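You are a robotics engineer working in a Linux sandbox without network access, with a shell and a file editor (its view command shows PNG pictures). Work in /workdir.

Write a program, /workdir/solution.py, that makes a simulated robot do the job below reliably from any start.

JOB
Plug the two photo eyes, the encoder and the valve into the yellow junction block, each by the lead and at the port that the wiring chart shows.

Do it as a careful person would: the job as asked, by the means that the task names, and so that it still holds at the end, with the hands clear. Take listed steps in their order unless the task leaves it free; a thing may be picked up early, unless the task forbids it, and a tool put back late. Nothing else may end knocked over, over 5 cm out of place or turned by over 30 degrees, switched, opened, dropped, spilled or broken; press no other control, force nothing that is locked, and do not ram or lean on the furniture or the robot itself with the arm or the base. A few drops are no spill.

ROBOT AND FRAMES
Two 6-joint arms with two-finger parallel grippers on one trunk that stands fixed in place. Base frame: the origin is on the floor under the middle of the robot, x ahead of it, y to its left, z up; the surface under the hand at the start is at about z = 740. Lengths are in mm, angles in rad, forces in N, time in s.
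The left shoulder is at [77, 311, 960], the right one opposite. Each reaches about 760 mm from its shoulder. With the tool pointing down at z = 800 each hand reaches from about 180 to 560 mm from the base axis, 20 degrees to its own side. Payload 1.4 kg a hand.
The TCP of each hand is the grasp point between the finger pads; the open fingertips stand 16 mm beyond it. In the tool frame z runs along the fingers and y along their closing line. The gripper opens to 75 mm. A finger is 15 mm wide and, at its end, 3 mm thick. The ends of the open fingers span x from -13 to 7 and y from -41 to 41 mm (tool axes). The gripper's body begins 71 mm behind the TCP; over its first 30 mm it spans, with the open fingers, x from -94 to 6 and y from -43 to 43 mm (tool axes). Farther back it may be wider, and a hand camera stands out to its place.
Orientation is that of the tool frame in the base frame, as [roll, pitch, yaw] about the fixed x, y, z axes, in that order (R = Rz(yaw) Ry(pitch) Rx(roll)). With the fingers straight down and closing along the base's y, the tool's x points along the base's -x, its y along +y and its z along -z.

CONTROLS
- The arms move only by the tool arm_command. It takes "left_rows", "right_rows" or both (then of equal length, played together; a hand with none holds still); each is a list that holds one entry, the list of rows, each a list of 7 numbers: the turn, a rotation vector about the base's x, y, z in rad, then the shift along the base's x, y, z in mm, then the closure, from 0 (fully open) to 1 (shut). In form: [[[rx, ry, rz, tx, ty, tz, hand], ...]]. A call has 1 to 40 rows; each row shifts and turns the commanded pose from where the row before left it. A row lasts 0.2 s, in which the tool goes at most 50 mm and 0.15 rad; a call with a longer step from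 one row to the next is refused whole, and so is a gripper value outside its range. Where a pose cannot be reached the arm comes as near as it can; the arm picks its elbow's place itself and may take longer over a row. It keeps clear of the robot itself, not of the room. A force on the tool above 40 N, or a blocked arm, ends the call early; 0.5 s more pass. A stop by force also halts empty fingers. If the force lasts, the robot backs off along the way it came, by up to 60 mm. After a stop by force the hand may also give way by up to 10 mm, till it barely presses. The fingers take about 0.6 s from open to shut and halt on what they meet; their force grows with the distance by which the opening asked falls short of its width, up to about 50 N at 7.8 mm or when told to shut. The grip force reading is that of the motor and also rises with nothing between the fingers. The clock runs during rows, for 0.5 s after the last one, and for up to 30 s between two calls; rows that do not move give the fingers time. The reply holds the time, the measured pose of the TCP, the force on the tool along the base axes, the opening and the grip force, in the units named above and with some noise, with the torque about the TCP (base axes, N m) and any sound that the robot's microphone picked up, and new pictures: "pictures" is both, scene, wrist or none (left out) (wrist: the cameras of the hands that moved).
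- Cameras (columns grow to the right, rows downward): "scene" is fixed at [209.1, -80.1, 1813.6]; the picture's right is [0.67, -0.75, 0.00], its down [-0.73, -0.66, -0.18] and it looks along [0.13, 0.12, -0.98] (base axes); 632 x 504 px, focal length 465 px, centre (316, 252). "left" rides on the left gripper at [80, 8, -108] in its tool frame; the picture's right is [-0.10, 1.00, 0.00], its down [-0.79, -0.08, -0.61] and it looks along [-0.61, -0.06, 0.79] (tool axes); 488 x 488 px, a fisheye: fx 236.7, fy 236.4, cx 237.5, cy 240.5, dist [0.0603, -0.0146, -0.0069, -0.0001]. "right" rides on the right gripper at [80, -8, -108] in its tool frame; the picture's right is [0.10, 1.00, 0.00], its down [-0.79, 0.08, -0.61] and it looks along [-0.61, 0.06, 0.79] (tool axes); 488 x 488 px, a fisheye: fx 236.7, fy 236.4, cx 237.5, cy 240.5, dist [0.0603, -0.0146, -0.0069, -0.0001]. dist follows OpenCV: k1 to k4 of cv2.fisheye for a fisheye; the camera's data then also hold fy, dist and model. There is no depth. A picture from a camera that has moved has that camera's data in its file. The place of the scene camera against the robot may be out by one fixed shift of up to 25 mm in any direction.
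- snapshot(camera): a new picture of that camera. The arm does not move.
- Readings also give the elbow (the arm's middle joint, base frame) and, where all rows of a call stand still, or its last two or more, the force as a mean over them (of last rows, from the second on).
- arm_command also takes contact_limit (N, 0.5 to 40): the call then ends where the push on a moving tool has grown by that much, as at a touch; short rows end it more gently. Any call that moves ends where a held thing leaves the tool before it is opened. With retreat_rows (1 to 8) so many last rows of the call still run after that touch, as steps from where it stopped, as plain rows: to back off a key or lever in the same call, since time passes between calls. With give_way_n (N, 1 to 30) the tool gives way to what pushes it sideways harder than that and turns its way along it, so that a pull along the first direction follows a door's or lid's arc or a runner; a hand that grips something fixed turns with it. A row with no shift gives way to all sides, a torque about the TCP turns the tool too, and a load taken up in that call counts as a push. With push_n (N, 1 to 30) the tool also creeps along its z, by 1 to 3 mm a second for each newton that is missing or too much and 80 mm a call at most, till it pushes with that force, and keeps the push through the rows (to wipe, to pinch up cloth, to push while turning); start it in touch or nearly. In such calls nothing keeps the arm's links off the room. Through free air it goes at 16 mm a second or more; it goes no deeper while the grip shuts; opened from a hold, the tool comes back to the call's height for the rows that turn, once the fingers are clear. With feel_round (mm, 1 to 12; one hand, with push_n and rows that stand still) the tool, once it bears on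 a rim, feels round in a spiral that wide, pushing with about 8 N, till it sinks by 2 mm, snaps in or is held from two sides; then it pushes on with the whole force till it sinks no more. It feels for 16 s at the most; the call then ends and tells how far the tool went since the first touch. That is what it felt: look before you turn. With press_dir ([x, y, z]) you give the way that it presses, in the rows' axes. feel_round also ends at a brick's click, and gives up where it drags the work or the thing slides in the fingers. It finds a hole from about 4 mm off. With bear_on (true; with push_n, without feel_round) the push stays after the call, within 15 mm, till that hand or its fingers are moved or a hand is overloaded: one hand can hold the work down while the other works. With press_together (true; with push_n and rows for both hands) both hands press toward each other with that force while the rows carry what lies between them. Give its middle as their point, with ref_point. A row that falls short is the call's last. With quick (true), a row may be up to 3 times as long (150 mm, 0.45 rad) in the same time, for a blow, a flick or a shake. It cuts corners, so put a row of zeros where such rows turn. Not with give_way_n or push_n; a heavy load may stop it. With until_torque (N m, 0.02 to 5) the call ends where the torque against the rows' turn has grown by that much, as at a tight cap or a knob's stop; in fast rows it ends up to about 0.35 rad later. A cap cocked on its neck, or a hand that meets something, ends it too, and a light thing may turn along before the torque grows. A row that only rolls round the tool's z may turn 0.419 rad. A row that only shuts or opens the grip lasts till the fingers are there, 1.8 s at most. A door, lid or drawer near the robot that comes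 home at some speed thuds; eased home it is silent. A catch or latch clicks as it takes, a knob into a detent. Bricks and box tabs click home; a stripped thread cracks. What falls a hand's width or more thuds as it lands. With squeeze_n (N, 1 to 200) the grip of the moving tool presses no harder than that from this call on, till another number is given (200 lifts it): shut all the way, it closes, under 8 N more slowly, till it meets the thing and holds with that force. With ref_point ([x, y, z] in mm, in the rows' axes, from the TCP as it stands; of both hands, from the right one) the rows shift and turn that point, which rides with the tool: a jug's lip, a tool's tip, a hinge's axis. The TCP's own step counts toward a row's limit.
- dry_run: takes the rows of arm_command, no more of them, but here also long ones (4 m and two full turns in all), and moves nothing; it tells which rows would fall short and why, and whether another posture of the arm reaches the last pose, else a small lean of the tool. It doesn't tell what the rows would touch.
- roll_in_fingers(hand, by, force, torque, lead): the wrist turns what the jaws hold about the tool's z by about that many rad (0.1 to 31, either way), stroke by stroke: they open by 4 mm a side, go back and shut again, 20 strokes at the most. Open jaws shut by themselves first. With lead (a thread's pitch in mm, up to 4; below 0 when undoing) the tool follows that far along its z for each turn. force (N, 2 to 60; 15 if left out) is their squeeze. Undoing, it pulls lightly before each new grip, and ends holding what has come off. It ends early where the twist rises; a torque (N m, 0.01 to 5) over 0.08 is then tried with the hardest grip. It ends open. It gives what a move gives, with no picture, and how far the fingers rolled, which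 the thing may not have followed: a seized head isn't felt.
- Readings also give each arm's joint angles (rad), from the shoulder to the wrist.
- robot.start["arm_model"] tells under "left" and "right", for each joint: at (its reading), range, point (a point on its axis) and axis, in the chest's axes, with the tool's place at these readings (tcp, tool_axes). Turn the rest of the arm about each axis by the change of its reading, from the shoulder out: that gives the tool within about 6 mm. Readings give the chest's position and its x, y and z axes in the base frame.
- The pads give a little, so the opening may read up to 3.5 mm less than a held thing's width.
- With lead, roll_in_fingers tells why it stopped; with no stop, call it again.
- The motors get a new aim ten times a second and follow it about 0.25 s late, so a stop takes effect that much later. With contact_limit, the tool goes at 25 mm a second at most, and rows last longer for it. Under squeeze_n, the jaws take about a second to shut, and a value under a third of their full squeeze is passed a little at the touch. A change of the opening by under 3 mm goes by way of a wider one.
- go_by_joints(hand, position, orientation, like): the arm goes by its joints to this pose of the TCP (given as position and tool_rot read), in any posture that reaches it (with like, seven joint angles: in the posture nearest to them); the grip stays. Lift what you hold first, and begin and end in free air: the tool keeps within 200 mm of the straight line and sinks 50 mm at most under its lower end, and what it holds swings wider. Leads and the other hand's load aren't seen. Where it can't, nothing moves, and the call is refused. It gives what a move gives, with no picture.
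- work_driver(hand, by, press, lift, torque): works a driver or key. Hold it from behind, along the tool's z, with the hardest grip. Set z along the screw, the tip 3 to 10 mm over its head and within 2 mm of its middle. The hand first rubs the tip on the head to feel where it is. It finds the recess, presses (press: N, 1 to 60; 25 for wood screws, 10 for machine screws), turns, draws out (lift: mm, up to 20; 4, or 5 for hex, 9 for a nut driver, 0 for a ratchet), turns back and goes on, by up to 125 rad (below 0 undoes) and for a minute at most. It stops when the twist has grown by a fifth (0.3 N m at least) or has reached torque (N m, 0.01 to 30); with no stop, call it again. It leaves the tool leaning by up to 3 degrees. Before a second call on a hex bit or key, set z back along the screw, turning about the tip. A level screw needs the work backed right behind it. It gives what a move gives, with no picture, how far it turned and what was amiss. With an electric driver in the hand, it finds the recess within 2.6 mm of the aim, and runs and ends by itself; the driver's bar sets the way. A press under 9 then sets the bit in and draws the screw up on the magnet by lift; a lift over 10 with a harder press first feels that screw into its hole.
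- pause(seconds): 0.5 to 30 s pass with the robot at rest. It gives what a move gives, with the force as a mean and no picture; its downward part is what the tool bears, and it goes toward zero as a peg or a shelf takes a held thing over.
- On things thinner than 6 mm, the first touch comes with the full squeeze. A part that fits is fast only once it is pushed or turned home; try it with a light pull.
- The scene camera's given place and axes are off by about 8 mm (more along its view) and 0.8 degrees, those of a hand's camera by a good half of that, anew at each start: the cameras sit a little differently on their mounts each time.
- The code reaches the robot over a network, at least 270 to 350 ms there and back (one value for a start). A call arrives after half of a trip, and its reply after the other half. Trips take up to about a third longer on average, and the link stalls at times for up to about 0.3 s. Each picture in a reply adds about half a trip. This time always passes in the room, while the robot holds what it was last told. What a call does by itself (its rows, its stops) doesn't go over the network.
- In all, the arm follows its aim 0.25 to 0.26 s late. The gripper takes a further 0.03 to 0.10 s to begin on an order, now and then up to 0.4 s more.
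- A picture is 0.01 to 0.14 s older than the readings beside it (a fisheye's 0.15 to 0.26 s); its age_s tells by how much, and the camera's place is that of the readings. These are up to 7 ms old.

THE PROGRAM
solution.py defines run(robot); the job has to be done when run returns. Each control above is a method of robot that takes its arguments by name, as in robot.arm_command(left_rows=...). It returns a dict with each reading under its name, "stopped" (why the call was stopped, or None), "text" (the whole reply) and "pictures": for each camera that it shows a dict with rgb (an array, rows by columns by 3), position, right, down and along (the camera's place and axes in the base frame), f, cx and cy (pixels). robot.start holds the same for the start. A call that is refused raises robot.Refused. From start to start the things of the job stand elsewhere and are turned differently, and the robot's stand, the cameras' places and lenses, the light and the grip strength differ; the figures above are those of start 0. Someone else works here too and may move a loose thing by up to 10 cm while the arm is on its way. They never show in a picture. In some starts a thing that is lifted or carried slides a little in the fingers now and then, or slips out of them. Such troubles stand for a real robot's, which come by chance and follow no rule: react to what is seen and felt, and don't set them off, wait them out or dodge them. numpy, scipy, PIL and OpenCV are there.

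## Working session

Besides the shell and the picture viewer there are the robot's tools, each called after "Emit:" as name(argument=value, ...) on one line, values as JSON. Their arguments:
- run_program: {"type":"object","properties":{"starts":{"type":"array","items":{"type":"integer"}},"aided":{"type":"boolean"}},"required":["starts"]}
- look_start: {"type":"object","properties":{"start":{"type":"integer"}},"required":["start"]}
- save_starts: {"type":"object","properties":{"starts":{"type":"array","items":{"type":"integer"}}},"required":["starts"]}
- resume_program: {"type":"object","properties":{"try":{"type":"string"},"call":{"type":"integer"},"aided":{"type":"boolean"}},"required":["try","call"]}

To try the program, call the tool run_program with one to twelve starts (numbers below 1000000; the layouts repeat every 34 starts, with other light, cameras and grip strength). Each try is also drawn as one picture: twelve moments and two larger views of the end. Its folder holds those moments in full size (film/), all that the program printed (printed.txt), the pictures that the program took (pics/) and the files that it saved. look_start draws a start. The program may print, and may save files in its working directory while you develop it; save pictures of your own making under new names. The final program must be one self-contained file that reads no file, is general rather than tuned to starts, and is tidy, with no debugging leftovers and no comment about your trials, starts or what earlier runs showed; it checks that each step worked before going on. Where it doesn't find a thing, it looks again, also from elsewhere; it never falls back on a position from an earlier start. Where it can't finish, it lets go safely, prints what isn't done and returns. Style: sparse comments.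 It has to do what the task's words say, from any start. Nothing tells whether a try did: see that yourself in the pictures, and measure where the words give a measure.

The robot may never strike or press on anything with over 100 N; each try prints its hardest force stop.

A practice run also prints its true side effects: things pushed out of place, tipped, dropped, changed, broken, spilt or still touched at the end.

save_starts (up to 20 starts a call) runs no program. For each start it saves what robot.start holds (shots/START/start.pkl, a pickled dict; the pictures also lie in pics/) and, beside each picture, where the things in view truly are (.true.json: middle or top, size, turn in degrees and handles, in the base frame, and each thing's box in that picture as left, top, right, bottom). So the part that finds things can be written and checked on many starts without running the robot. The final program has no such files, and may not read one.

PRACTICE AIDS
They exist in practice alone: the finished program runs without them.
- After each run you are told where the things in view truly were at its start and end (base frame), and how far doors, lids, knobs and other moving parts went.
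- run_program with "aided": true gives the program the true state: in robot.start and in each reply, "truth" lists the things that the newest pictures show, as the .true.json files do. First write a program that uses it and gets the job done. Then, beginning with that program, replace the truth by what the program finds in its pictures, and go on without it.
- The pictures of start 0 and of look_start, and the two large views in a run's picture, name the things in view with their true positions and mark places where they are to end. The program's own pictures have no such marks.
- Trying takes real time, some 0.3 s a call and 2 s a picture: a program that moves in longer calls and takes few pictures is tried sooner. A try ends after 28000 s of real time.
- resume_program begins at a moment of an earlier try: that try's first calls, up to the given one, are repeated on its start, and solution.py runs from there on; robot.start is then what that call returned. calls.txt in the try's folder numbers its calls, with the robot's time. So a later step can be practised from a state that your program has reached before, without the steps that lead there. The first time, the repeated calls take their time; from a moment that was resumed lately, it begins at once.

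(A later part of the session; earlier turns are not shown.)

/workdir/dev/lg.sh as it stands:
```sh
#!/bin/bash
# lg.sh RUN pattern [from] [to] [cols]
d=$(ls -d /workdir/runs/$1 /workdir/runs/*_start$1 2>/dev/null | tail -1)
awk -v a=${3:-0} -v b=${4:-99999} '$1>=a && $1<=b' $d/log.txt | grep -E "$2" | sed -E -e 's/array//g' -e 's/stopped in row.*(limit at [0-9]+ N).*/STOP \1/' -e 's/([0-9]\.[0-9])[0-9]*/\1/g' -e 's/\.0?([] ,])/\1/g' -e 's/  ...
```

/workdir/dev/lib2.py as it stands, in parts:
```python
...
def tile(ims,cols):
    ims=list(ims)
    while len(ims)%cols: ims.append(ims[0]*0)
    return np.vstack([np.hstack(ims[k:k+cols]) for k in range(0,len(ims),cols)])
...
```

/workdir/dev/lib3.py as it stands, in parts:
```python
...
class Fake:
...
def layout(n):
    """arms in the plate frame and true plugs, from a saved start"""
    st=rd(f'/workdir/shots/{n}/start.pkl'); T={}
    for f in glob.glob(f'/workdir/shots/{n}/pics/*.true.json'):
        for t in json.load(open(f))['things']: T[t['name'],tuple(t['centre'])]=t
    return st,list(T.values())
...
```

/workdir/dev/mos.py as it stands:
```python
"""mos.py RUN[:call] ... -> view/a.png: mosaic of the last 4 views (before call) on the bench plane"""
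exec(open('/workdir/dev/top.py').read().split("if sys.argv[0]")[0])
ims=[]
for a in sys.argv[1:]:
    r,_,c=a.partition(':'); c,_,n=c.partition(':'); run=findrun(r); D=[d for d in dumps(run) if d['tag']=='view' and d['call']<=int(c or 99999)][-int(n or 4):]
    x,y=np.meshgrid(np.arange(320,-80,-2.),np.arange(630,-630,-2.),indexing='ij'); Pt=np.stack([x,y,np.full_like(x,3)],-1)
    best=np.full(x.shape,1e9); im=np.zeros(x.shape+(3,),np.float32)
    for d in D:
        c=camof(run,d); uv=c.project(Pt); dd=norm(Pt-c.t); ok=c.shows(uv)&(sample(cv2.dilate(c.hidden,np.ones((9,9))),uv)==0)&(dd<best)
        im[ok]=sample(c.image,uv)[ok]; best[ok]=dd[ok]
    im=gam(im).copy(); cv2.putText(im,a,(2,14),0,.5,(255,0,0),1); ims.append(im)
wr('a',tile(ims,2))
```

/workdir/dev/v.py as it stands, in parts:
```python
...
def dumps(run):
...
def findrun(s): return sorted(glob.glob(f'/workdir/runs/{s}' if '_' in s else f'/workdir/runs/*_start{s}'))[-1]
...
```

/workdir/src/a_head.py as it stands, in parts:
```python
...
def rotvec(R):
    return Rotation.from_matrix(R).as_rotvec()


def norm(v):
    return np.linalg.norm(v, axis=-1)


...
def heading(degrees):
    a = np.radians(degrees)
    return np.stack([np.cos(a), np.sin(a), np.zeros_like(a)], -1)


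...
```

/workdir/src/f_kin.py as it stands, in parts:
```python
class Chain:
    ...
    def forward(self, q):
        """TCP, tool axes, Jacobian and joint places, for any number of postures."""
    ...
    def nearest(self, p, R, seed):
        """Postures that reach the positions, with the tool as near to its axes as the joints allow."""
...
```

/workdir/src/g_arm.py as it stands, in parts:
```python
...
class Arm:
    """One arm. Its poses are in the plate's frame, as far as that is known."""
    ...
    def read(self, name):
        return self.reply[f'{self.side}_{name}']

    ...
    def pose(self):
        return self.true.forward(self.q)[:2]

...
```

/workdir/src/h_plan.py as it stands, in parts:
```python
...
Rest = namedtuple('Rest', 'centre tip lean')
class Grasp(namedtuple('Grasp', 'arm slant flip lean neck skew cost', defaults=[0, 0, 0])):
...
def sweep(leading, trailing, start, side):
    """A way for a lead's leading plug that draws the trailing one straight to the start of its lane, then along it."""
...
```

Emit:
run_program(starts=[63,38,62,17,27,0], aided=true)

```text
start 63: the program ran to its end; ended at 1673 s after 754 calls; force stops 4, the hardest at 58 N; side effects: none; picture: runs/024_start63/film.png
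truly, at the start (base frame, mm): orange lead middle [693.0, -21.0, 745.0]; orange plug middle [693.0, 238.0, 747.0], turned 171.0 degrees; orange plug middle [709.0, -279.0, 746.0], turned -3.0 degrees; green lead middle [593.0, 27.0, 743.0]; green plug middle [587.0, 286.0, 747.0], turned -179.0 degrees; green plug middle [600.0, -233.0, 747.0], turned -179.0 degrees; purple lead middle [705.0, -111.0, 743.0]; purple plug middle [754.0, 142.0, 747.0], turned 170.0 degrees; purple plug middle [646.0, -361.0, 747.0], turned -13.0 degrees; black lead middle [655.0, 37.0, 743.0]; black plug middle [651.0, 297.0, 747.0], turned 179.0 degrees; black plug middle [658.0, -222.0, 747.0], turned -180.0 degrees
truly, at the end (base frame, mm): orange lead middle [554.0, 169.0, 893.0]; orange plug middle [500.0, 295.0, 808.0], turned 157.0 degrees; orange plug middle [500.0, 19.0, 795.0], turned 15.0 degrees; green lead middle [577.0, 160.0, 830.0]; green plug middle [501.0, 200.0, 807.0], turned 108.0 degrees; green plug middle [501.0, 95.0, 796.0], turned 61.0 degrees; purple lead middle [576.0, -178.0, 905.0]; purple plug middle [501.0, -95.0, 795.0], turned 6.0 degrees; purple plug middle [510.0, -201.0, 826.0], turned 157.0 degrees; black lead middle [566.0, -162.0, 889.0]; black plug middle [500.0, -19.0, 795.0], turned -171.0 degrees; black plug middle [516.0, -295.0, 807.0], turned -23.0 degrees
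50 green slid out
80 purple slid out
109 black slid out
138 orange slid out
170 the left arm stopped: stopped in row 11 (left hand): the force on the tool passed its limit at 49 N (the readings are from after the stop); the commanded pose is now the measured one
200 the left arm stopped: stopped in row 13 (left hand): the force on the tool passed its limit at 40 N (the readings are from after the stop); the commanded pose is now the measured one
230 the left arm stopped: stopped in row 11 (left hand): the force on the tool passed its limit at 58 N (the readings are from after the stop); the commanded pose is now the measured one
267 the fingers missed the purple plug
313 purple F in
333 the fingers missed the green plug
355 the fingers missed the green plug
377 the fingers missed the green plug
425 green A in
441 the right arm stopped: stopped in row 18 (right hand): the force on the tool changed by as much as was asked; the commanded pose now lies on the row's line, as far along as the tool got
487 black D in
503 the left arm stopped: stopped in row 18 (left hand): the force on the tool changed by as much as was asked; the commanded pose now lies on the row's line, as far along as the tool got
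549 orange C in
592 purple encoder in
636 green far eye in
679 black valve in
738 orange near eye in

start 38: the program ran to its end; ended at 1905 s after 842 calls; force stops 7, the hardest at 55 N; side effects: none; picture: runs/024_start38/film.png
truly, at the start (base frame, mm): orange lead middle [644.0, 30.0, 744.0]; orange plug middle [619.0, 289.0, 747.0], turned -173.0 degrees; orange plug middle [703.0, -220.0, 747.0], turned 24.0 degrees; green lead middle [636.0, -163.0, 743.0]; green plug middle [588.0, 89.0, 747.0], turned 7.0 degrees; green plug middle [669.0, -416.0, 747.0], turned -7.0 degrees; purple lead middle [742.0, -160.0, 743.0]; purple plug middle [736.0, 100.0, 747.0], turned -179.0 degrees; purple plug middle [749.0, -420.0, 747.0], turned 2.0 degrees; black lead middle [667.0, -53.0, 744.0]; black plug middle [703.0, 204.0, 747.0], turned 172.0 degrees; black plug middle [630.0, -310.0, 746.0], turned -7.0 degrees
truly, at the end (base frame, mm): orange lead middle [555.0, 69.0, 805.0]; orange plug middle [500.0, 195.0, 807.0], turned -24.0 degrees; orange plug middle [500.0, -81.0, 797.0], turned -159.0 degrees; green lead middle [578.0, 61.0, 887.0]; green plug middle [500.0, 100.0, 807.0], turned 30.0 degrees; green plug middle [500.0, -5.0, 795.0], turned -164.0 degrees; purple lead middle [556.0, -248.0, 923.0]; purple plug middle [499.0, -195.0, 797.0], turned 162.0 degrees; purple plug middle [511.0, -300.0, 826.0], turned -28.0 degrees; black lead middle [591.0, -76.0, 773.0]; black plug middle [567.0, 120.0, 747.0], turned -157.0 degrees; black plug middle [500.0, -119.0, 795.0], turned -158.0 degrees
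52 green slid out
81 orange slid out
111 black slid out
132 the purple plug has slipped
170 purple slid out
201 the left arm stopped: stopped in row 14 (left hand): the force on the tool passed its limit at 50 N (the readings are from after the stop); the commanded pose is now the measured one
231 the left arm stopped: stopped in row 9 (left hand): the force on the tool passed its limit at 54 N (the readings are from after the stop); the commanded pose is now the measured one
261 the left arm stopped: stopped in row 9 (left hand): the force on the tool passed its limit at 55 N (the readings are from after the stop); the commanded pose is now the measured one
301 the left arm stopped: stopped in row 9 (left hand): the force on the tool passed its limit at 51 N (the readings are from after the stop); the commanded pose is now the measured one
331 the left arm stopped: stopped in row 13 (left hand): the force on the tool passed its limit at 47 N (the readings are from after the stop); the commanded pose is now the measured one
361 the left arm stopped: stopped in row 5 (left hand): the force on the tool passed its limit at 40 N (the readings are from after the stop); the commanded pose is now the measured one
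423 purple F in
466 green A in
474 the black plug is not where it seemed
503 the right arm stopped: stopped in row 1 (right hand): the force on the tool passed its limit at 40 N (the readings are from after the stop); the commanded pose is now the measured one
560 black D in
605 orange C in
650 purple encoder in
692 green far eye in
701 the black plug is not where it seemed
716 the black plug is not where it seemed
738 the black plug is not where it seemed
759 the black plug is not where it seemed
826 orange near eye in

start 62: the program ran to its end; ended at 2121 s after 803 calls; force stops 0; side effects: none; picture: runs/024_start62/film.png
truly, at the start (base frame, mm): orange lead middle [528.0, -90.0, 743.0]; orange plug middle [534.0, 169.0, 747.0], turned 178.0 degrees; orange plug middle [521.0, -350.0, 747.0], turned -1.0 degrees; green lead middle [461.0, 37.0, 744.0]; green plug middle [457.0, 296.0, 747.0], turned -177.0 degrees; green plug middle [434.0, -219.0, 747.0], turned 169.0 degrees; purple lead middle [579.0, -176.0, 743.0]; purple plug middle [590.0, 84.0, 747.0], turned 177.0 degrees; purple plug middle [568.0, -435.0, 747.0], turned -2.0 degrees; black lead middle [477.0, -36.0, 744.0]; black plug middle [441.0, 220.0, 747.0], turned -167.0 degrees; black plug middle [473.0, -293.0, 746.0], turned -8.0 degrees
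truly, at the end (base frame, mm): orange lead middle [418.0, 119.0, 869.0]; orange plug middle [350.0, 245.0, 807.0], turned 67.0 degrees; orange plug middle [350.0, -31.0, 795.0], turned 148.0 degrees; green lead middle [386.0, 93.0, 929.0]; green plug middle [350.0, 150.0, 807.0], turned -72.0 degrees; green plug middle [350.0, 45.0, 795.0], turned -112.0 degrees; purple lead middle [422.0, -233.0, 908.0]; purple plug middle [350.0, -146.0, 795.0], turned -51.0 degrees; purple plug middle [360.0, -251.0, 825.0], turned 144.0 degrees; black lead middle [439.0, -127.0, 807.0]; black plug middle [433.0, 5.0, 747.0], turned -144.0 degrees; black plug middle [350.0, -69.0, 795.0], turned 144.0 degrees
50 green slid out
80 black slid out
108 orange slid out
138 purple slid out
174 green slid out
195 the fingers missed the black plug
213 the black plug is not where it seemed
232 the black plug is not where it seemed
273 purple slid out
289 the black plug is not where it seemed
309 the black plug is not where it seemed
329 the black plug is not where it seemed
370 purple F in
413 green A in
429 the black plug is not where it seemed
448 the black plug is not where it seemed
504 black D in
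563 orange C in
606 purple encoder in
651 green far eye in
682 the fingers missed the black plug
700 the black plug is not where it seemed
722 the black plug is not where it seemed
743 the black plug is not where it seemed
787 orange near eye in

start 17: the program ran to its end; ended at 1798 s after 801 calls; force stops 6, the hardest at 52 N; side effects: none; picture: runs/024_start17/film.png
truly, at the start (base frame, mm): orange lead middle [615.0, 88.0, 743.0]; orange plug middle [600.0, 348.0, 747.0], turned -177.0 degrees; orange plug middle [633.0, -172.0, 747.0], turned -179.0 degrees; green lead middle [537.0, -13.0, 743.0]; green plug middle [532.0, 247.0, 747.0], turned 180.0 degrees; green plug middle [543.0, -273.0, 747.0], turned -179.0 degrees; purple lead middle [606.0, -129.0, 744.0]; purple plug middle [664.0, 123.0, 747.0], turned 171.0 degrees; purple plug middle [559.0, -385.0, 747.0], turned -10.0 degrees; black lead middle [582.0, -42.0, 744.0]; black plug middle [572.0, 218.0, 747.0], turned -177.0 degrees; black plug middle [598.0, -300.0, 747.0], turned 5.0 degrees
truly, at the end (base frame, mm): orange lead middle [508.0, 167.0, 897.0]; orange plug middle [450.0, 295.0, 807.0], turned 5.0 degrees; orange plug middle [451.0, 19.0, 796.0], turned -157.0 degrees; green lead middle [515.0, 166.0, 906.0]; green plug middle [450.0, 200.0, 807.0], turned 51.0 degrees; green plug middle [450.0, 95.0, 796.0], turned 178.0 degrees; purple lead middle [535.0, -151.0, 826.0]; purple plug middle [450.0, -95.0, 796.0], turned 15.0 degrees; purple plug middle [460.0, -200.0, 825.0], turned 179.0 degrees; black lead middle [476.0, -196.0, 825.0]; black plug middle [466.0, -296.0, 807.0], turned 101.0 degrees; black plug middle [450.0, -20.0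, 795.0], turned 8.0 degrees
49 green slid out
79 purple slid out
108 black slid out
136 orange slid out
169 the right arm stopped: stopped in row 15 (right hand): the force on the tool passed its limit at 44 N (the readings are from after the stop); the commanded pose is now the measured one
199 the right arm stopped: stopped in row 13 (right hand): the force on the tool passed its limit at 49 N (the readings are from after the stop); the commanded pose is now the measured one
229 the right arm stopped: stopped in row 12 (right hand): the force on the tool passed its limit at 49 N (the readings are from after the stop); the commanded pose is now the measured one
269 the right arm stopped: stopped in row 13 (right hand): the force on the tool passed its limit at 52 N (the readings are from after the stop); the commanded pose is now the measured one
299 the right arm stopped: stopped in row 13 (right hand): the force on the tool passed its limit at 50 N (the readings are from after the stop); the commanded pose is now the measured one
329 the right arm stopped: stopped in row 15 (right hand): the force on the tool passed its limit at 51 N (the readings are from after the stop); the commanded pose is now the measured one
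365 green slid out
416 purple F in
457 green A in
505 the plug does not come to stand over its socket
565 black D in
609 orange C in
653 purple encoder in
696 green far eye in
743 black valve in
785 orange near eye in

start 27: the program ran to its end; ended at 2050 s after 900 calls; force stops 1, the hardest at 42 N; side effects: none; picture: runs/024_start27/film.png
truly, at the start (base frame, mm): orange lead middle [574.0, 90.0, 743.0]; orange plug middle [530.0, 347.0, 747.0], turned -171.0 degrees; orange plug middle [631.0, -164.0, 747.0], turned 14.0 degrees; green lead middle [547.0, -16.0, 743.0]; green plug middle [535.0, 244.0, 747.0], turned 3.0 degrees; green plug middle [559.0, -275.0, 747.0], turned -177.0 degrees; purple lead middle [647.0, -106.0, 743.0]; purple plug middle [666.0, 153.0, 747.0], turned 175.0 degrees; purple plug middle [628.0, -365.0, 747.0], turned -4.0 degrees; black lead middle [613.0, 72.0, 744.0]; black plug middle [664.0, 326.0, 746.0], turned -12.0 degrees; black plug middle [561.0, -183.0, 747.0], turned 172.0 degrees
truly, at the end (base frame, mm): orange lead middle [516.0, 170.0, 882.0]; orange plug middle [451.0, 295.0, 808.0], turned 22.0 degrees; orange plug middle [450.0, 19.0, 795.0], turned -161.0 degrees; green lead middle [538.0, 153.0, 871.0]; green plug middle [450.0, 200.0, 807.0], turned 0.0 degrees; green plug middle [450.0, 95.0, 795.0], turned 157.0 degrees; purple lead middle [442.0, -314.0, 749.0]; purple plug middle [593.0, -163.0, 748.0], turned -78.0 degrees; purple plug middle [511.0, -500.0, 747.0], turned -126.0 degrees; black lead middle [518.0, -170.0, 797.0]; black plug middle [450.0, -19.0, 795.0], turned -12.0 degrees; black plug middle [466.0, -295.0, 807.0], turned 174.0 degrees
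49 orange slid out
76 green slid out
84 the black plug is not where it seemed
93 the plug is out of reach
99 the plug is out of reach
128 purple slid out
159 the fingers missed the black plug
190 black slid out
212 the left arm stopped: stopped in row 1 (left hand): the force on the tool passed its limit at 42 N (the readings are from after the stop); the commanded pose is now the measured one
229 the purple plug does not lie still
262 purple fetched
288 purple fetched
314 purple fetched
340 purple fetched
366 purple fetched
392 purple fetched
434 green A in
476 black D in
492 the left arm stopped: stopped in row 13 (left hand): the force on the tool changed by as much as was asked; the commanded pose now lies on the row's line, as far along as the tool got
536 orange C in
564 purple fetched
591 purple fetched
618 purple fetched
645 purple fetched
672 purple fetched
699 purple fetched
726 purple fetched
753 purple fetched
797 green far eye in
838 black valve in
884 orange near eye in

start 0: the program ran to its end; ended at 1739 s after 729 calls; force stops 3, the hardest at 44 N; side effects: none; picture: runs/024_start0/film.png
truly, at the start (base frame, mm): orange lead middle [632.0, -25.0, 744.0]; orange plug middle [644.0, 232.0, 747.0], turned 173.0 degrees; orange plug middle [628.0, -282.0, 747.0], turned -1.0 degrees; green lead middle [550.0, -54.0, 743.0]; green plug middle [556.0, 206.0, 747.0], turned -1.0 degrees; green plug middle [543.0, -313.0, 747.0], turned 178.0 degrees; purple lead middle [678.0, 94.0, 743.0]; purple plug middle [695.0, 353.0, 747.0], turned 176.0 degrees; purple plug middle [662.0, -165.0, 747.0], turned -3.0 degrees; black lead middle [620.0, 56.0, 744.0]; black plug middle [630.0, 314.0, 746.0], turned -5.0 degrees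; black plug middle [611.0, -203.0, 747.0], turned -180.0 degrees
truly, at the end (base frame, mm): orange lead middle [506.0, 165.0, 900.0]; orange plug middle [451.0, 295.0, 808.0], turned -1.0 degrees; orange plug middle [451.0, 19.0, 795.0], turned -160.0 degrees; green lead middle [496.0, 137.0, 924.0]; green plug middle [450.0, 200.0, 807.0], turned -18.0 degrees; green plug middle [451.0, 95.0, 795.0], turned -167.0 degrees; purple lead middle [539.0, -176.0, 877.0]; purple plug middle [450.0, -95.0, 795.0], turned 23.0 degrees; purple plug middle [460.0, -201.0, 825.0], turned 113.0 degrees; black lead middle [401.0, -47.0, 780.0]; black plug middle [515.0, -71.0, 752.0], turned -72.0 degrees; black plug middle [450.0, -19.0, 795.0], turned 87.0 degrees
49 green slid out
79 black slid out
108 orange slid out
120 lost sight of the purple plug
133 the right arm stopped: stopped in row 10 (right hand): the force on the tool passed its limit at 40 N (the readings are from after the stop); the commanded pose is now the measured one
165 purple slid out
204 black slid out
234 the left arm stopped: stopped in row 10 (left hand): the force on the tool passed its limit at 44 N (the readings are from after the stop); the commanded pose is now the measured one
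263 the left arm stopped: stopped in row 11 (left hand): the force on the tool passed its limit at 42 N (the readings are from after the stop); the commanded pose is now the measured one
280 lost sight of the orange plug
325 purple F in
337 the green plug is not where it seemed
352 the green plug is not where it seemed
398 green A in
414 the black plug is not where it seemed
467 black D in
509 orange C in
551 purple encoder in
596 green far eye in
607 the black plug is not where it seemed
621 the black plug is not where it seemed
646 the black plug has slipped
668 the black plug is not where it seemed
713 orange near eye in
```

```bash
cd /workdir && export OMP_NUM_THREADS=1; python3 dev/mos.py 024_start63:146 024_start38:178 024_start62:146 024_start17:144 024_start27:136 024_start0:173; dev/lg.sh 024_start63 'plan|###|search|hover|!!' 138 270 210
```

```text
138 ### orange slid out
148 search black [121.6  -556.6 8.1] [-0.1 -0.9 0] 0.5 [91.3 -44.1  9.7] [0 1  -0] 0.4 [-13.5 128.3 59.3] [0.9 -0.3  -0] 0.3 [3.4 276.3 17.3] [0.9 -0.1 0] 0.3 T [89 -58 9] 90 [107 -574 9] 90
148 search orange [129.5 555.9 7.8] [-0.1 0.9 -0] 0.5 [108.6 41.2  9.2] [-0.1 -0.9 -0] 0.5 T [144 539 8] 90 [110 26 9] 90
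148 search purple [76.6 -532.4 8.5] [0 -1  0] 0.6 [104.1 -60.5 9.6] [0.4 0.9 0] 0.4 [18.7 -215.8 67.6] [-0.1 0.9  0.4] 0.4 T [101 -77 14] 67 [62 -547 9] 90
148 search green [84.8 449.1  8.7] [-0 1  0] 0.6 [77.2 -69.5 10.6] [-0.1 -0.9 0] 0.5 T [97 434 9] 90 [75 -86 9] 90
152 search green [85.3 449.7 8.4] [-0 1  -0] 0.7 [77.1  -72  8.3] [-0.2 -0.9 0] 0.5 T [97 434 9] 90 [75 -86 9] 90
152 plan 8 left [63 1 0 0 0 1.7] [80 558 95 0]
155 hover [85.3 451.6 7.5] [-0 1  0] 0.9 [92.8 338.4 7.5] [0.5 0.8 -0] 0.4 [84.3 420.3 6.9] [-0.2 -0.9 0] 0.3
170 ### the left arm stopped: STOP limit at 49 N
182 search green [85.6  449.7 8.5] [-0 1  -0] 0.7 [74.1 -67.1 7.9] [-0.1 -0.9 0] 0.5 T [97 434 9] 90 [72 -81 9] 90
182 plan 14.3 left [63 1 0 0 0 1.7] [80 558 95 0]
185 hover [85.1 453.1 7.5] [-0 1  -0] 0.9 [89.1 338.4 7.3] [0.7 0.7 -0] 0.4
200 ### the left arm stopped: STOP limit at 40 N
212 search green [84.9 450.8 8.2] [-0 1  -0] 0.7 [73.2 -67.8 8.1] [-0 -1  -0] 0.6 T [97 435 9] 90 [70 -80 9] 90
212 plan 12.9 left [75 1 0 0 0 0.5] [80 558 95 -10]
215 hover [85.2 454.5 7.4] [-0 1  -0] 0.9
230 ### the left arm stopped: STOP limit at 58 N
248 search black [89.7 -43.9 9.7] [0 1  -0] 0.5 [121.5 -557.1 8.1] [-0 -1  -0] 0.5 [-13.1 130 55.4] [0.7 -0.6  0.1] 0.4 [3.8 217.2 16.3] [0.9 0.1 -0] 0.3 T [89 -57 9] 90 [107 -574 9] 90
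248 search orange [128.7 555.7 7.7] [-0.1 0.9 0] 0.5 [108.5 40.7  9] [-0.1 -0.9 0] 0.5 T [144 539 8] 90 [110 26 9] 90
248 search purple [76.7 -531.8 8.1] [0 -1  0] 0.6 [100.4 -60.7 14.8] [0.4 0.9  -0.1] 0.6 [16.9 -217.1 69.8] [-0 0.9 0.1] 0.4 T [101 -77 14] 68 [62 -547 9] 90
248 search green [84.2 450.8 8.7] [-0 1  0] 0.6 [74 -64.7 9.8] [-0.1  -0.9 -0] 0.5 T [96 436 9] 90 [71 -79 9] 90
253 search purple [105.1 -60.6 8.4] [0.4 0.9 -0] 0.5 [77.3 -536 7.2] [-0 -1  -0] 0.5 [23.5 -215.9 59] [-0.7 -0.6 0.2] 0.4 [50  -294.8 16.8] [0 -1 -0] 0.4 T [101 -77 14] 68 [62 -547 9] 90
253 plan 23.1 right [63 1 -5 0 20 23.1] None
255 hover [103.8 -56.3 7.9] [0.5 0.8 0] 0.7
267 ### the fingers missed the purple plug
```

View /workdir/view/a.png

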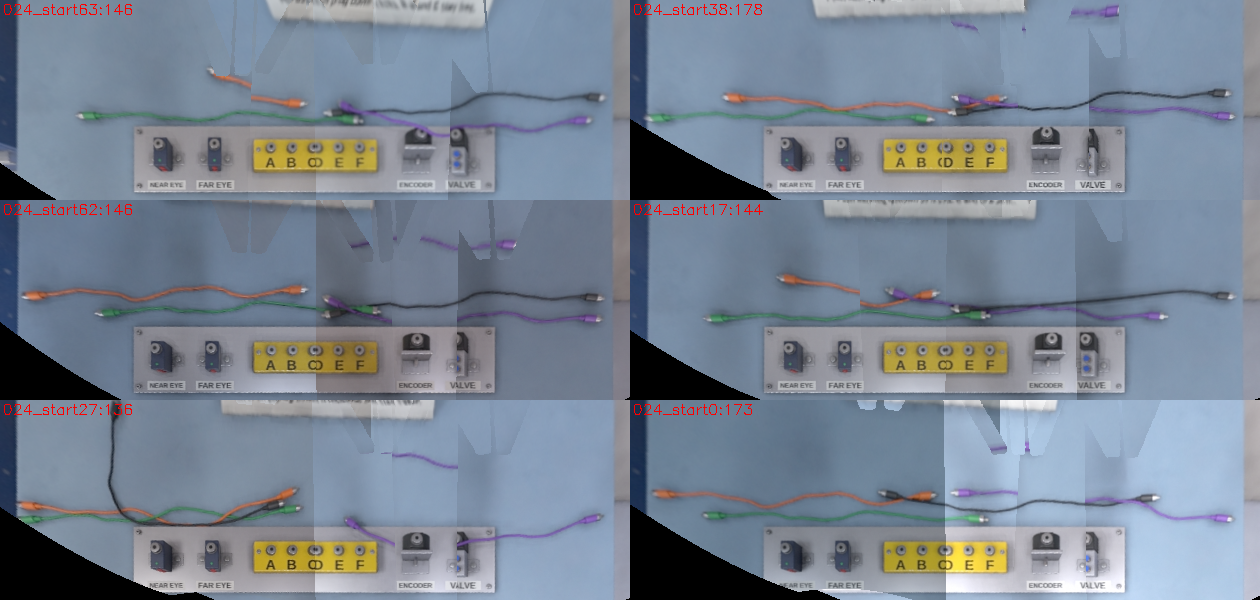

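```bash
cd /workdir && export OMP_NUM_THREADS=1; dev/lg.sh 024_start63 '.' 155 182 230; sed -n '165,175p' runs/024_start63/calls.txt | cut -c1-300; ls runs/024_start63 runs/024_start63/film
```

```text
155 reg 0 [0 0 0] [0 0 0]
155 hover [85.3 451.6 7.5] [-0 1  0] 0.9 [92.8 338.4 7.5] [0.5 0.8 -0] 0.4 [84.3 420.3 6.9] [-0.2 -0.9 0] 0.3
157 near [84.8 450.9 7.5] [-0 1 0] 0.9 [20.5 0.2 -32.4] [0.2 0.1 0.9]
159 near [84.8 450.3 7.5] [-0 1 0] 0.9 [9 -1.3 -12.7] [0.2 0.1 0.8]
161 near [85 450.1 7.5] [-0 1 0] 0.9 [5.7 0.9 -8.3] [-0.8 -0.2 0.1]
163 down [1.7 -0.4 -0.9] 1.6 [1.4 -0.5 1.7]
165 shut [0.3 -0 0] 0 [0.4 0.6 -0.1] 12.9 [-3.8 -0.6 6]
166 T [577 449 747] 90
169 held [2.5 -0 12.8] [0.8 0 0.4] 0.7 12.9
170 tail: STOP limit at 49 N
170 ### the left arm stopped: STOP limit at 49 N
171 tail: STOP limit at 40 N
180 reg 0.7 [1 -1.3 -1.4] [0 -0.3 -0]
182 reg 0.7 [0.3 -0 0.4] [0.2 -0.3 0]
182 search green [85.6  449.7 8.5] [-0 1  -0] 0.7 [74.1 -67.1 7.9] [-0.1 -0.9 0] 0.5 T [97 434 9] 90 [72 -81 9] 90
182 plan 14.3 left [63 1 0 0 0 1.7] [80 558 95 0]
165 384.0 s arm_command
166 385.0 s arm_command
167 386.7 s arm_command
168 388.3 s arm_command
169 389.4 s arm_command
170 393.4 s arm_command
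171 394.5 s arm_command
172 396.4 s arm_command
173 397.5 s arm_command
174 398.8 s arm_command
175 400.4 s arm_command
runs/024_start63:
calls.txt
dumps.pkl
film
film.png
log.txt
pics
printed.txt
solution.py

runs/024_start63/film:
00_0s.png
01_57s.png
02_99s.png
03_162s.png
04_244s.png
05_394s.png
06_559s.png
07_818s.png
08_961s.png
09_1190s.png
10_1390s.png
11_1673s.png
```

```bash
cd /workdir && export OMP_NUM_THREADS=1; for s in 63 38 62 17 27 0; do echo == $s; dev/lg.sh 024_start$s 'search|plan|###' 0 175 250 | sed -E 's/^([0-9]+ search [a-z]+).* T /\1 T /' | grep -v "search.*search" | cut -c1-100; done
```

```text
== 63
22 search black T [171 279 8] 90 [161 -240 8] 90
22 search orange T [211 218 8] 90 [210 -299 7] 90
22 search purple T [269 121 8] 90 [145 -379 8] 90
22 search green T [106 270 8] 90 [103 -249 8] 90
26 search green T [106 270 8] 90 [103 -249 8] 90
26 plan 10.5 left [102 -1 0 0 0 2.2] [80 558 95 -10]
50 ### green slid out
55 search purple T [267 122 8] 90 [145 -378 8] 90
55 plan 24.3 right [88 1 20 0 0 21.8] [80 -558 -95 10]
80 ### purple slid out
84 search black T [168 279 9] 90 [141 -240 9] 90
84 plan 26 right [88 1 20 0 0 20.8] [125 -558 -95 20]
109 ### black slid out
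114 search orange T [173 177 9] 90 [184 -303 9] 90
114 plan 22.3 left [75 1 -15 0 0 15.5] [125 558 95 -20]
138 ### orange slid out
148 search black T [89 -58 9] 90 [107 -574 9] 90
148 search orange T [144 539 8] 90 [110 26 9] 90
148 search purple T [101 -77 14] 67 [62 -547 9] 90
148 search green T [97 434 9] 90 [75 -86 9] 90
152 search green T [97 434 9] 90 [75 -86 9] 90
152 plan 8 left [63 1 0 0 0 1.7] [80 558 95 0]
170 ### the left arm stopped: STOP limit at 49 N
== 38
23 search black T [212 306 8] 90 [140 -209 7] 90
23 search orange T [127 390 8] 90 [213 -118 8] 90
23 search purple T [245 202 8] 90 [259 -318 8] 90
23 search green T [97 190 8] 90 [179 -314 8] 90
27 search green T [97 190 8] 90 [179 -314 8] 90
27 plan 13.4 left [63 -1 0 0 0 2.8] [80 558 95 -20]
52 ### green slid out
56 search orange T [124 390 8] 90 [210 -119 8] 90
56 plan 19 left [88 -1 -10 0 0 10.8] [125 558 95 -20]
81 ### orange slid out
86 search black T [212 316 8] 90 [114 -184 8] 90
86 plan 27.9 right [115 -1 5 0 0 8.5] [125 -558 -95 30]
111 ### black slid out
115 search purple T [244 202 8] 90 [259 -318 8] 90
115 plan 59.1 right [115 -1 45 1 0 68] [80 -558 -95 20]
132 ### the purple plug has slipped
144 search purple T [265 189 10] 90 [291 -330 10] 90
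144 plan 72.7 right [88 1 55 1 0 73.3] [80 -558 -105 20]
170 ### purple slid out
== 62
23 search black T [106 274 8] 89 [143 -238 7] 90
23 search orange T [199 224 8] 90 [191 -295 8] 90
23 search purple T [256 140 8] 90 [239 -379 8] 90
23 search green T [121 350 8] 90 [103 -165 8] 90
27 search green T [121 350 8] 90 [103 -165 8] 90
27 plan 6.8 left [75 1 0 0 0 0.5] [80 558 95 0]
50 ### green slid out
55 search black T [104 274 8] 90 [140 -238 8] 90
57 search black T [104 274 8] 90 [140 -238 8] 90
57 plan 8 right [102 -1 0 0 0 2.2] [125 -558 -95 0]
80 ### black slid out
85 search orange T [200 224 8] 90 [191 -295 8] 90
85 plan 6.8 left [75 -1 0 0 0 0.5] [125 558 95 0]
108 ### orange slid out
113 search purple T [255 141 8] 90 [240 -379 8] 90
113 plan 8 right [102 -1 0 0 0 2.2] [80 -558 -95 0]
138 ### purple slid out
147 search black T [96 -34 8] 91 [134 -549 8] 90
147 search orange T [128 562 8] 90 [143 45 8] 90
147 search purple T [120 -34 9] 85 [92 -547 8] 90
147 search green T [95 415 8] 90 [103 -105 9] 87
151 search green T [95 415 8] 90 [103 -105 9] 87
151 plan 6.8 left [75 1 0 0 0 0.5] [80 558 95 0]
174 ### green slid out
== 17
22 search black T [134 226 8] 90 [164 -292 8] 89
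22 search orange T [161 356 8] 90 [198 -163 8] 90
22 search purple T [227 132 8] 90 [126 -377 8] 90
22 search green T [94 255 8] 90 [109 -265 8] 90
26 search green T [94 255 8] 90 [109 -265 8] 90
26 plan 6.8 left [75 1 0 0 0 0.5] [80 558 95 0]
49 ### green slid out
54 search purple T [226 132 8] 90 [126 -377 8] 90
54 plan 6.9 right [75 1 0 0 0 0.5] [80 -558 -95 0]
79 ### purple slid out
83 search black T [116 224 8] 90 [150 -295 8] 90
85 search black T [116 224 8] 90 [150 -295 8] 90
85 plan 7.6 right [63 1 0 0 0 1.7] [125 -558 -95 0]
108 ### black slid out
113 search orange T [160 319 8] 90 [198 -178 8] 90
113 plan 11.9 left [63 1 -5 0 0 6.7] [125 558 95 0]
136 ### orange slid out
146 search black T [102 -30 7] 90 [134 -550 8] 90
146 search orange T [122 563 8] 90 [130 45 9] 94
146 search purple T [132 105 9] 87 [93 -414 8] 90
146 search green T [80 462 8] 90 [91 -59 8] 90
151 search purple T [132 105 9] 87 [93 -414 8] 90
151 plan 6.9 right [75 1 0 0 0 0.5] [80 -558 -95 0]
169 ### the right arm stopped: STOP limit at 44 N
== 27
22 search black T [206 356 6] 90 [127 -1
22 search orange T [71 371 7] 90 [196 -135 7] 90
22 search purple T [216 184 7] 90 [203 -336 7] 90
22 search green T [81 268 7] 90 [130 -249 7] 90
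26 search orange T [71 371 7] 90 [196 -135 7] 90
26 plan 9.3 left [75 1 0 0 0 0.5] [125 558 95 -10]
49 ### orange slid out
53 search green T [116 269 7] 90 [130 -249 7] 90
53 plan 11.8 left [88 1 -5 0 0 5.8] [80 558 95 0]
76 ### green slid out
81 search black T [273 430 7] 90 [100 108 6] 90
81 plan 26 right [88 -1 20 0 0 20.8] [125 -558 -95 20]
84 ### the black plug is not where it seemed
91 search black T [273 432 7] 90 [100 110 6] 90
93 search black T [273 432 7] 90 [100 110 6] 90
93 plan inf left [115 -1 -10 0 0 49.3] [125 -558 -95 -10]
93 ### the plug is out of reach
97 search black T [273 432 7] 90 [100 110 6] 90
99 search black T [273 432 7] 90 [100 110 6] 90
99 plan inf left [115 -1 -10 0 0 48.6] [125 -558 -95 -10]
99 ### the plug is out of reach
103 search purple T [215 186 7] 90 [204 -333 7] 90
103 plan 14.7 right [88 1 10 0 0 10.8] [80 -558 -95 0]
128 ### purple slid out
137 search black T [273 432 8] 90 [100 110 7]
137 search orange T [75 590 8] 90 [124 85 8] 90
137 search purple T [71 -49 14] 66 [105 -524 7] 90
137 search green T [47 590 8] 90 [94 77 8] 90
142 search black T [273 432 8] 90 [100 110 7] 90
142 plan 26 right [88 -1 20 0 0 20.8] [125 -558 -95 20]
145 plan 30 right [115 1 15 0 0 18.5] [125 -558 -105 20]
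159 ### the fingers missed the black plug
166 search black T [276 437 8] 90 [109 97 8] 87
166 plan 31.2 right [102 -1 20 0 0 24.7] [125 -558 -95 10]
== 0
22 search black T [174 341 6] 90 [181 -177
22 search orange T [192 259 7] 90 [202 -255 7] 90
22 search purple T [237 383 7] 90 [230 -136 7] 90
22 search green T [105 229 7] 90 [119 -290 7] 90
26 search green T [105 229 7] 90 [119 -290 7] 90
26 plan 9.8 left [88 -1 0 0 0 0.8] [80 558 95 -10]
49 ### green slid out
54 search black T [172 343 6] 90 [181 -175 7] 89
54 plan 15.5 right [88 -1 5 0 0 5.8] [125 -558 -95 20]
79 ### black slid out
84 search orange T [136 151 8] 90 [228 -326 8] 90
84 plan 19.3 left [88 -1 -10 0 0 10.8] [125 558 95 -20]
108 ### orange slid out
113 search purple T [235 381 8] 90 [227 -138 8] 90
113 plan 23.3 right [102 -1 20 0 0 24] [80 -558 -95 0]
120 ### lost sight of the purple plug
127 search purple T [235 380 8] 90 [226 -139 8] 90
127 plan 26.7 right [102 -1 20 0 0 27.1] [80 -558 -95 0]
133 ### the right arm stopped: STOP limit at 40 N
140 search purple T [235 379 8] 90 [225 -140 8] 90
140 plan 35.5 right [88 -1 20 0 0 20.8] [80 -558 -95 10]
165 ### purple slid out
174 search black T [118 133 10] 87 [13
174 search orange T [101 577 9] 90 [120 61 9] 90
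174 search purple T [128 -16 9] 90 [102 -532 9] 90
174 search green T [63 476 9] 90 [79 -45 9] 90
```

View /workdir/runs/024_start63/film/05_394s.png

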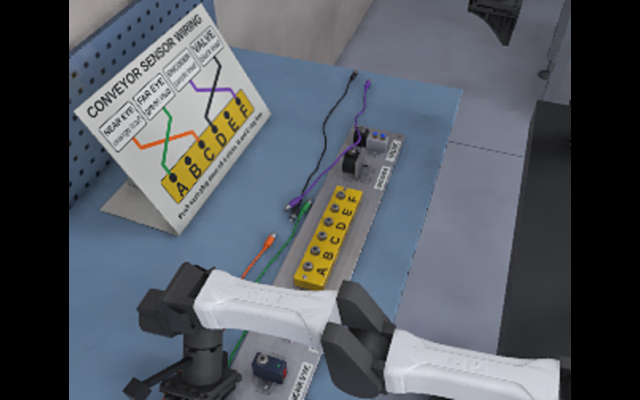

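```bash
cd /workdir && export OMP_NUM_THREADS=1; awk '$1>=169 && $1<=172' runs/024_start63/log.txt | cut -c1-400; cat dev/lib3.py | head -40; grep -n "STOP\|stopped" runs/024_start*/log.txt | grep tail | sed -E 's/stopped in (row [0-9]+).*(limit at [0-9]+ N|changed by).*/\1 \2/' | cut -c1-120
```

```text
169 389   held [ 2.58 -0.08 12.8 ] [0.89 0.01 0.46] 0.79 12.90
170 393   tail: stopped in row 11 (left hand): the force on the tool passed its limit at 49 N (the readings are from after the stop); the commanded pose is now the measured one
170 393 ### the left arm stopped: stopped in row 11 (left hand): the force on the tool passed its limit at 49 N (the readings are from after the stop); the commanded pose is now the measured one
171 394   tail: stopped in row 2 (left hand): the force on the tool passed its limit at 40 N (the readings are from after the stop); the commanded pose is now the measured one
exec(open('/workdir/dev/lib2.py').read())
VERB=[0]
def log(*a):
    if VERB[0]: print(*a)
def count_call(*a): pass
def dump(*a,**k): pass
for f in sorted(glob.glob('/workdir/src/[g-y]_*.py')): exec(compile(open(f).read(),f,'exec'))
class Fake:
    def __init__(s,st): s.start=st
def layout(n):
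    """arms in the plate frame and true plugs, from a saved start"""
    st=rd(f'/workdir/shots/{n}/start.pkl'); T={}
    for f in glob.glob(f'/workdir/shots/{n}/pics/*.true.json'):
        for t in json.load(open(f))['things']: T[t['name'],tuple(t['centre'])]=t
    return st,list(T.values())
def log_heard(*a): pass
runs/024_start0/log.txt:79:133 315   tail: row 10 limit at 40 N
runs/024_start0/log.txt:138:234 556   tail: row 10 limit at 44 N
runs/024_start0/log.txt:153:263 611   tail: row 11 limit at 42 N
runs/024_start17/log.txt:99:169 404   tail: row 15 limit at 44 N
runs/024_start17/log.txt:114:199 464   tail: row 13 limit at 49 N
runs/024_start17/log.txt:129:229 521   tail: row 12 limit at 49 N
runs/024_start17/log.txt:152:269 612   tail: row 13 limit at 52 N
runs/024_start17/log.txt:167:299 671   tail: row 13 limit at 50 N
runs/024_start17/log.txt:182:329 729   tail: row 15 limit at 51 N
runs/024_start27/log.txt:141:212 556   tail: row 1 limit at 42 N
runs/024_start27/log.txt:351:492 1200   tail: row 13 changed by
runs/024_start38/log.txt:112:201 473   tail: row 14 limit at 50 N
runs/024_start38/log.txt:127:231 529   tail: row 9 limit at 54 N
runs/024_start38/log.txt:142:261 584   tail: row 9 limit at 55 N
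runs/024_start38/log.txt:165:301 675   tail: row 9 limit at 51 N
runs/024_start38/log.txt:180:331 731   tail: row 13 limit at 47 N
runs/024_start38/log.txt:195:361 784   tail: row 5 limit at 40 N
runs/024_start38/log.txt:323:503 1104   tail: row 1 limit at 40 N
runs/024_start63/log.txt:97:170 393   tail: row 11 limit at 49 N
runs/024_start63/log.txt:99:171 394   tail: row 2 limit at 40 N
runs/024_start63/log.txt:113:200 451   tail: row 13 limit at 40 N
runs/024_start63/log.txt:128:230 508   tail: row 11 limit at 58 N
runs/024_start63/log.txt:296:441 992   tail: row 18 changed by
runs/024_start63/log.txt:355:503 1130   tail: row 18 changed by
```

```bash
cd /workdir && export OMP_NUM_THREADS=1; cat > dev/t30.py <<'E'
exec(open('/workdir/dev/v.py').read().split("if __name__")[0])
np.set_printoptions(precision=2,suppress=True,linewidth=200)
run=findrun('024_start63'); D=dumps(run)
d=[d for d in D if d['tag']=='held' and d['call']==169][0]
st,T=layout(63%34)
arm=Arm(Fake(st),'left',np.array([490,0,740.]))
print(d['q'],d['pose'][0],arm.true.forward(d['q'])[0])
print(arm.true.low,arm.true.high)
via=sweep(np.array([85,450,7.]),np.array([77,-69,10.]),np.array([100,38,7.]),1); print(via)
g=Grasp(arm,63,1,0,0,0); rest=Rest(np.array([80,558,7.]),heading(95.),0)
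p,R,_=g.pose(rest)
pts=via+p-rest.centre
q=arm.true.nearest(pts,np.tile(R,(len(pts),1,1)),d['q']); print(q); 
pp,RR,J,_=arm.true.forward(q); print(pp-pts, np.degrees(norm(rotvec(RR@R.T))))
print([np.linalg.svd(j*np.array([1,1,1,200,200,200])[:,None])[1][-1].round() for j in J])
E
python3 dev/t30.py
```

```text
[-0.06  1.17  0.93  0.96  2.03 -1.59] [ 84.72 441.95  45.74] [ 83.68 443.13  48.99]
[-2.48 -1.44  0.5  -1.44  0.13 -1.96] [2.92 1.96 2.95 1.38 3.01 1.96]
[[ 84.96 447.65  45.  ]
 [112.29 446.5   45.  ]
 [139.51 443.91  45.  ]
 [166.56 439.88  45.  ]
 [189.54 505.82  45.  ]
 [150.92 511.13  45.  ]
 [112.   513.51  45.  ]
 [ 73.01 512.94  45.  ]]
[[-0.05  1.33  0.58  1.25  2.04 -1.53]
 [-0.05  1.5   0.45  1.38  2.04 -1.53]
 [-0.04  1.56  0.45  1.38  2.04 -1.53]
 [-0.03  1.6   0.45  1.38  2.04 -1.52]
 [-0.13  1.66  0.45  1.38  2.04 -1.64]
 [-0.15  1.6   0.45  1.38  2.04 -1.66]
 [-0.17  1.53  0.45  1.38  2.04 -1.67]
 [-0.18  1.25  0.75  1.1   2.04 -1.67]]
[[   0.      0.      0.  ]
 [ -56.19   -2.6   -50.52]
 [ -94.36   -3.75  -74.44]
 [-131.46   -4.15  -94.28]
 [-180.42  -24.46 -120.8 ]
 [-130.08  -19.89  -97.65]
 [ -75.52  -12.66  -63.56]
 [   0.      0.     -0.  ]] [ 0.   10.06 12.93 15.29 21.57 18.94 14.95  0.  ]
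[np.float64(21.0), np.float64(13.0), np.float64(13.0), np.float64(13.0), np.float64(13.0), np.float64(13.0), np.float64(13.0), np.float64(31.0)]
```

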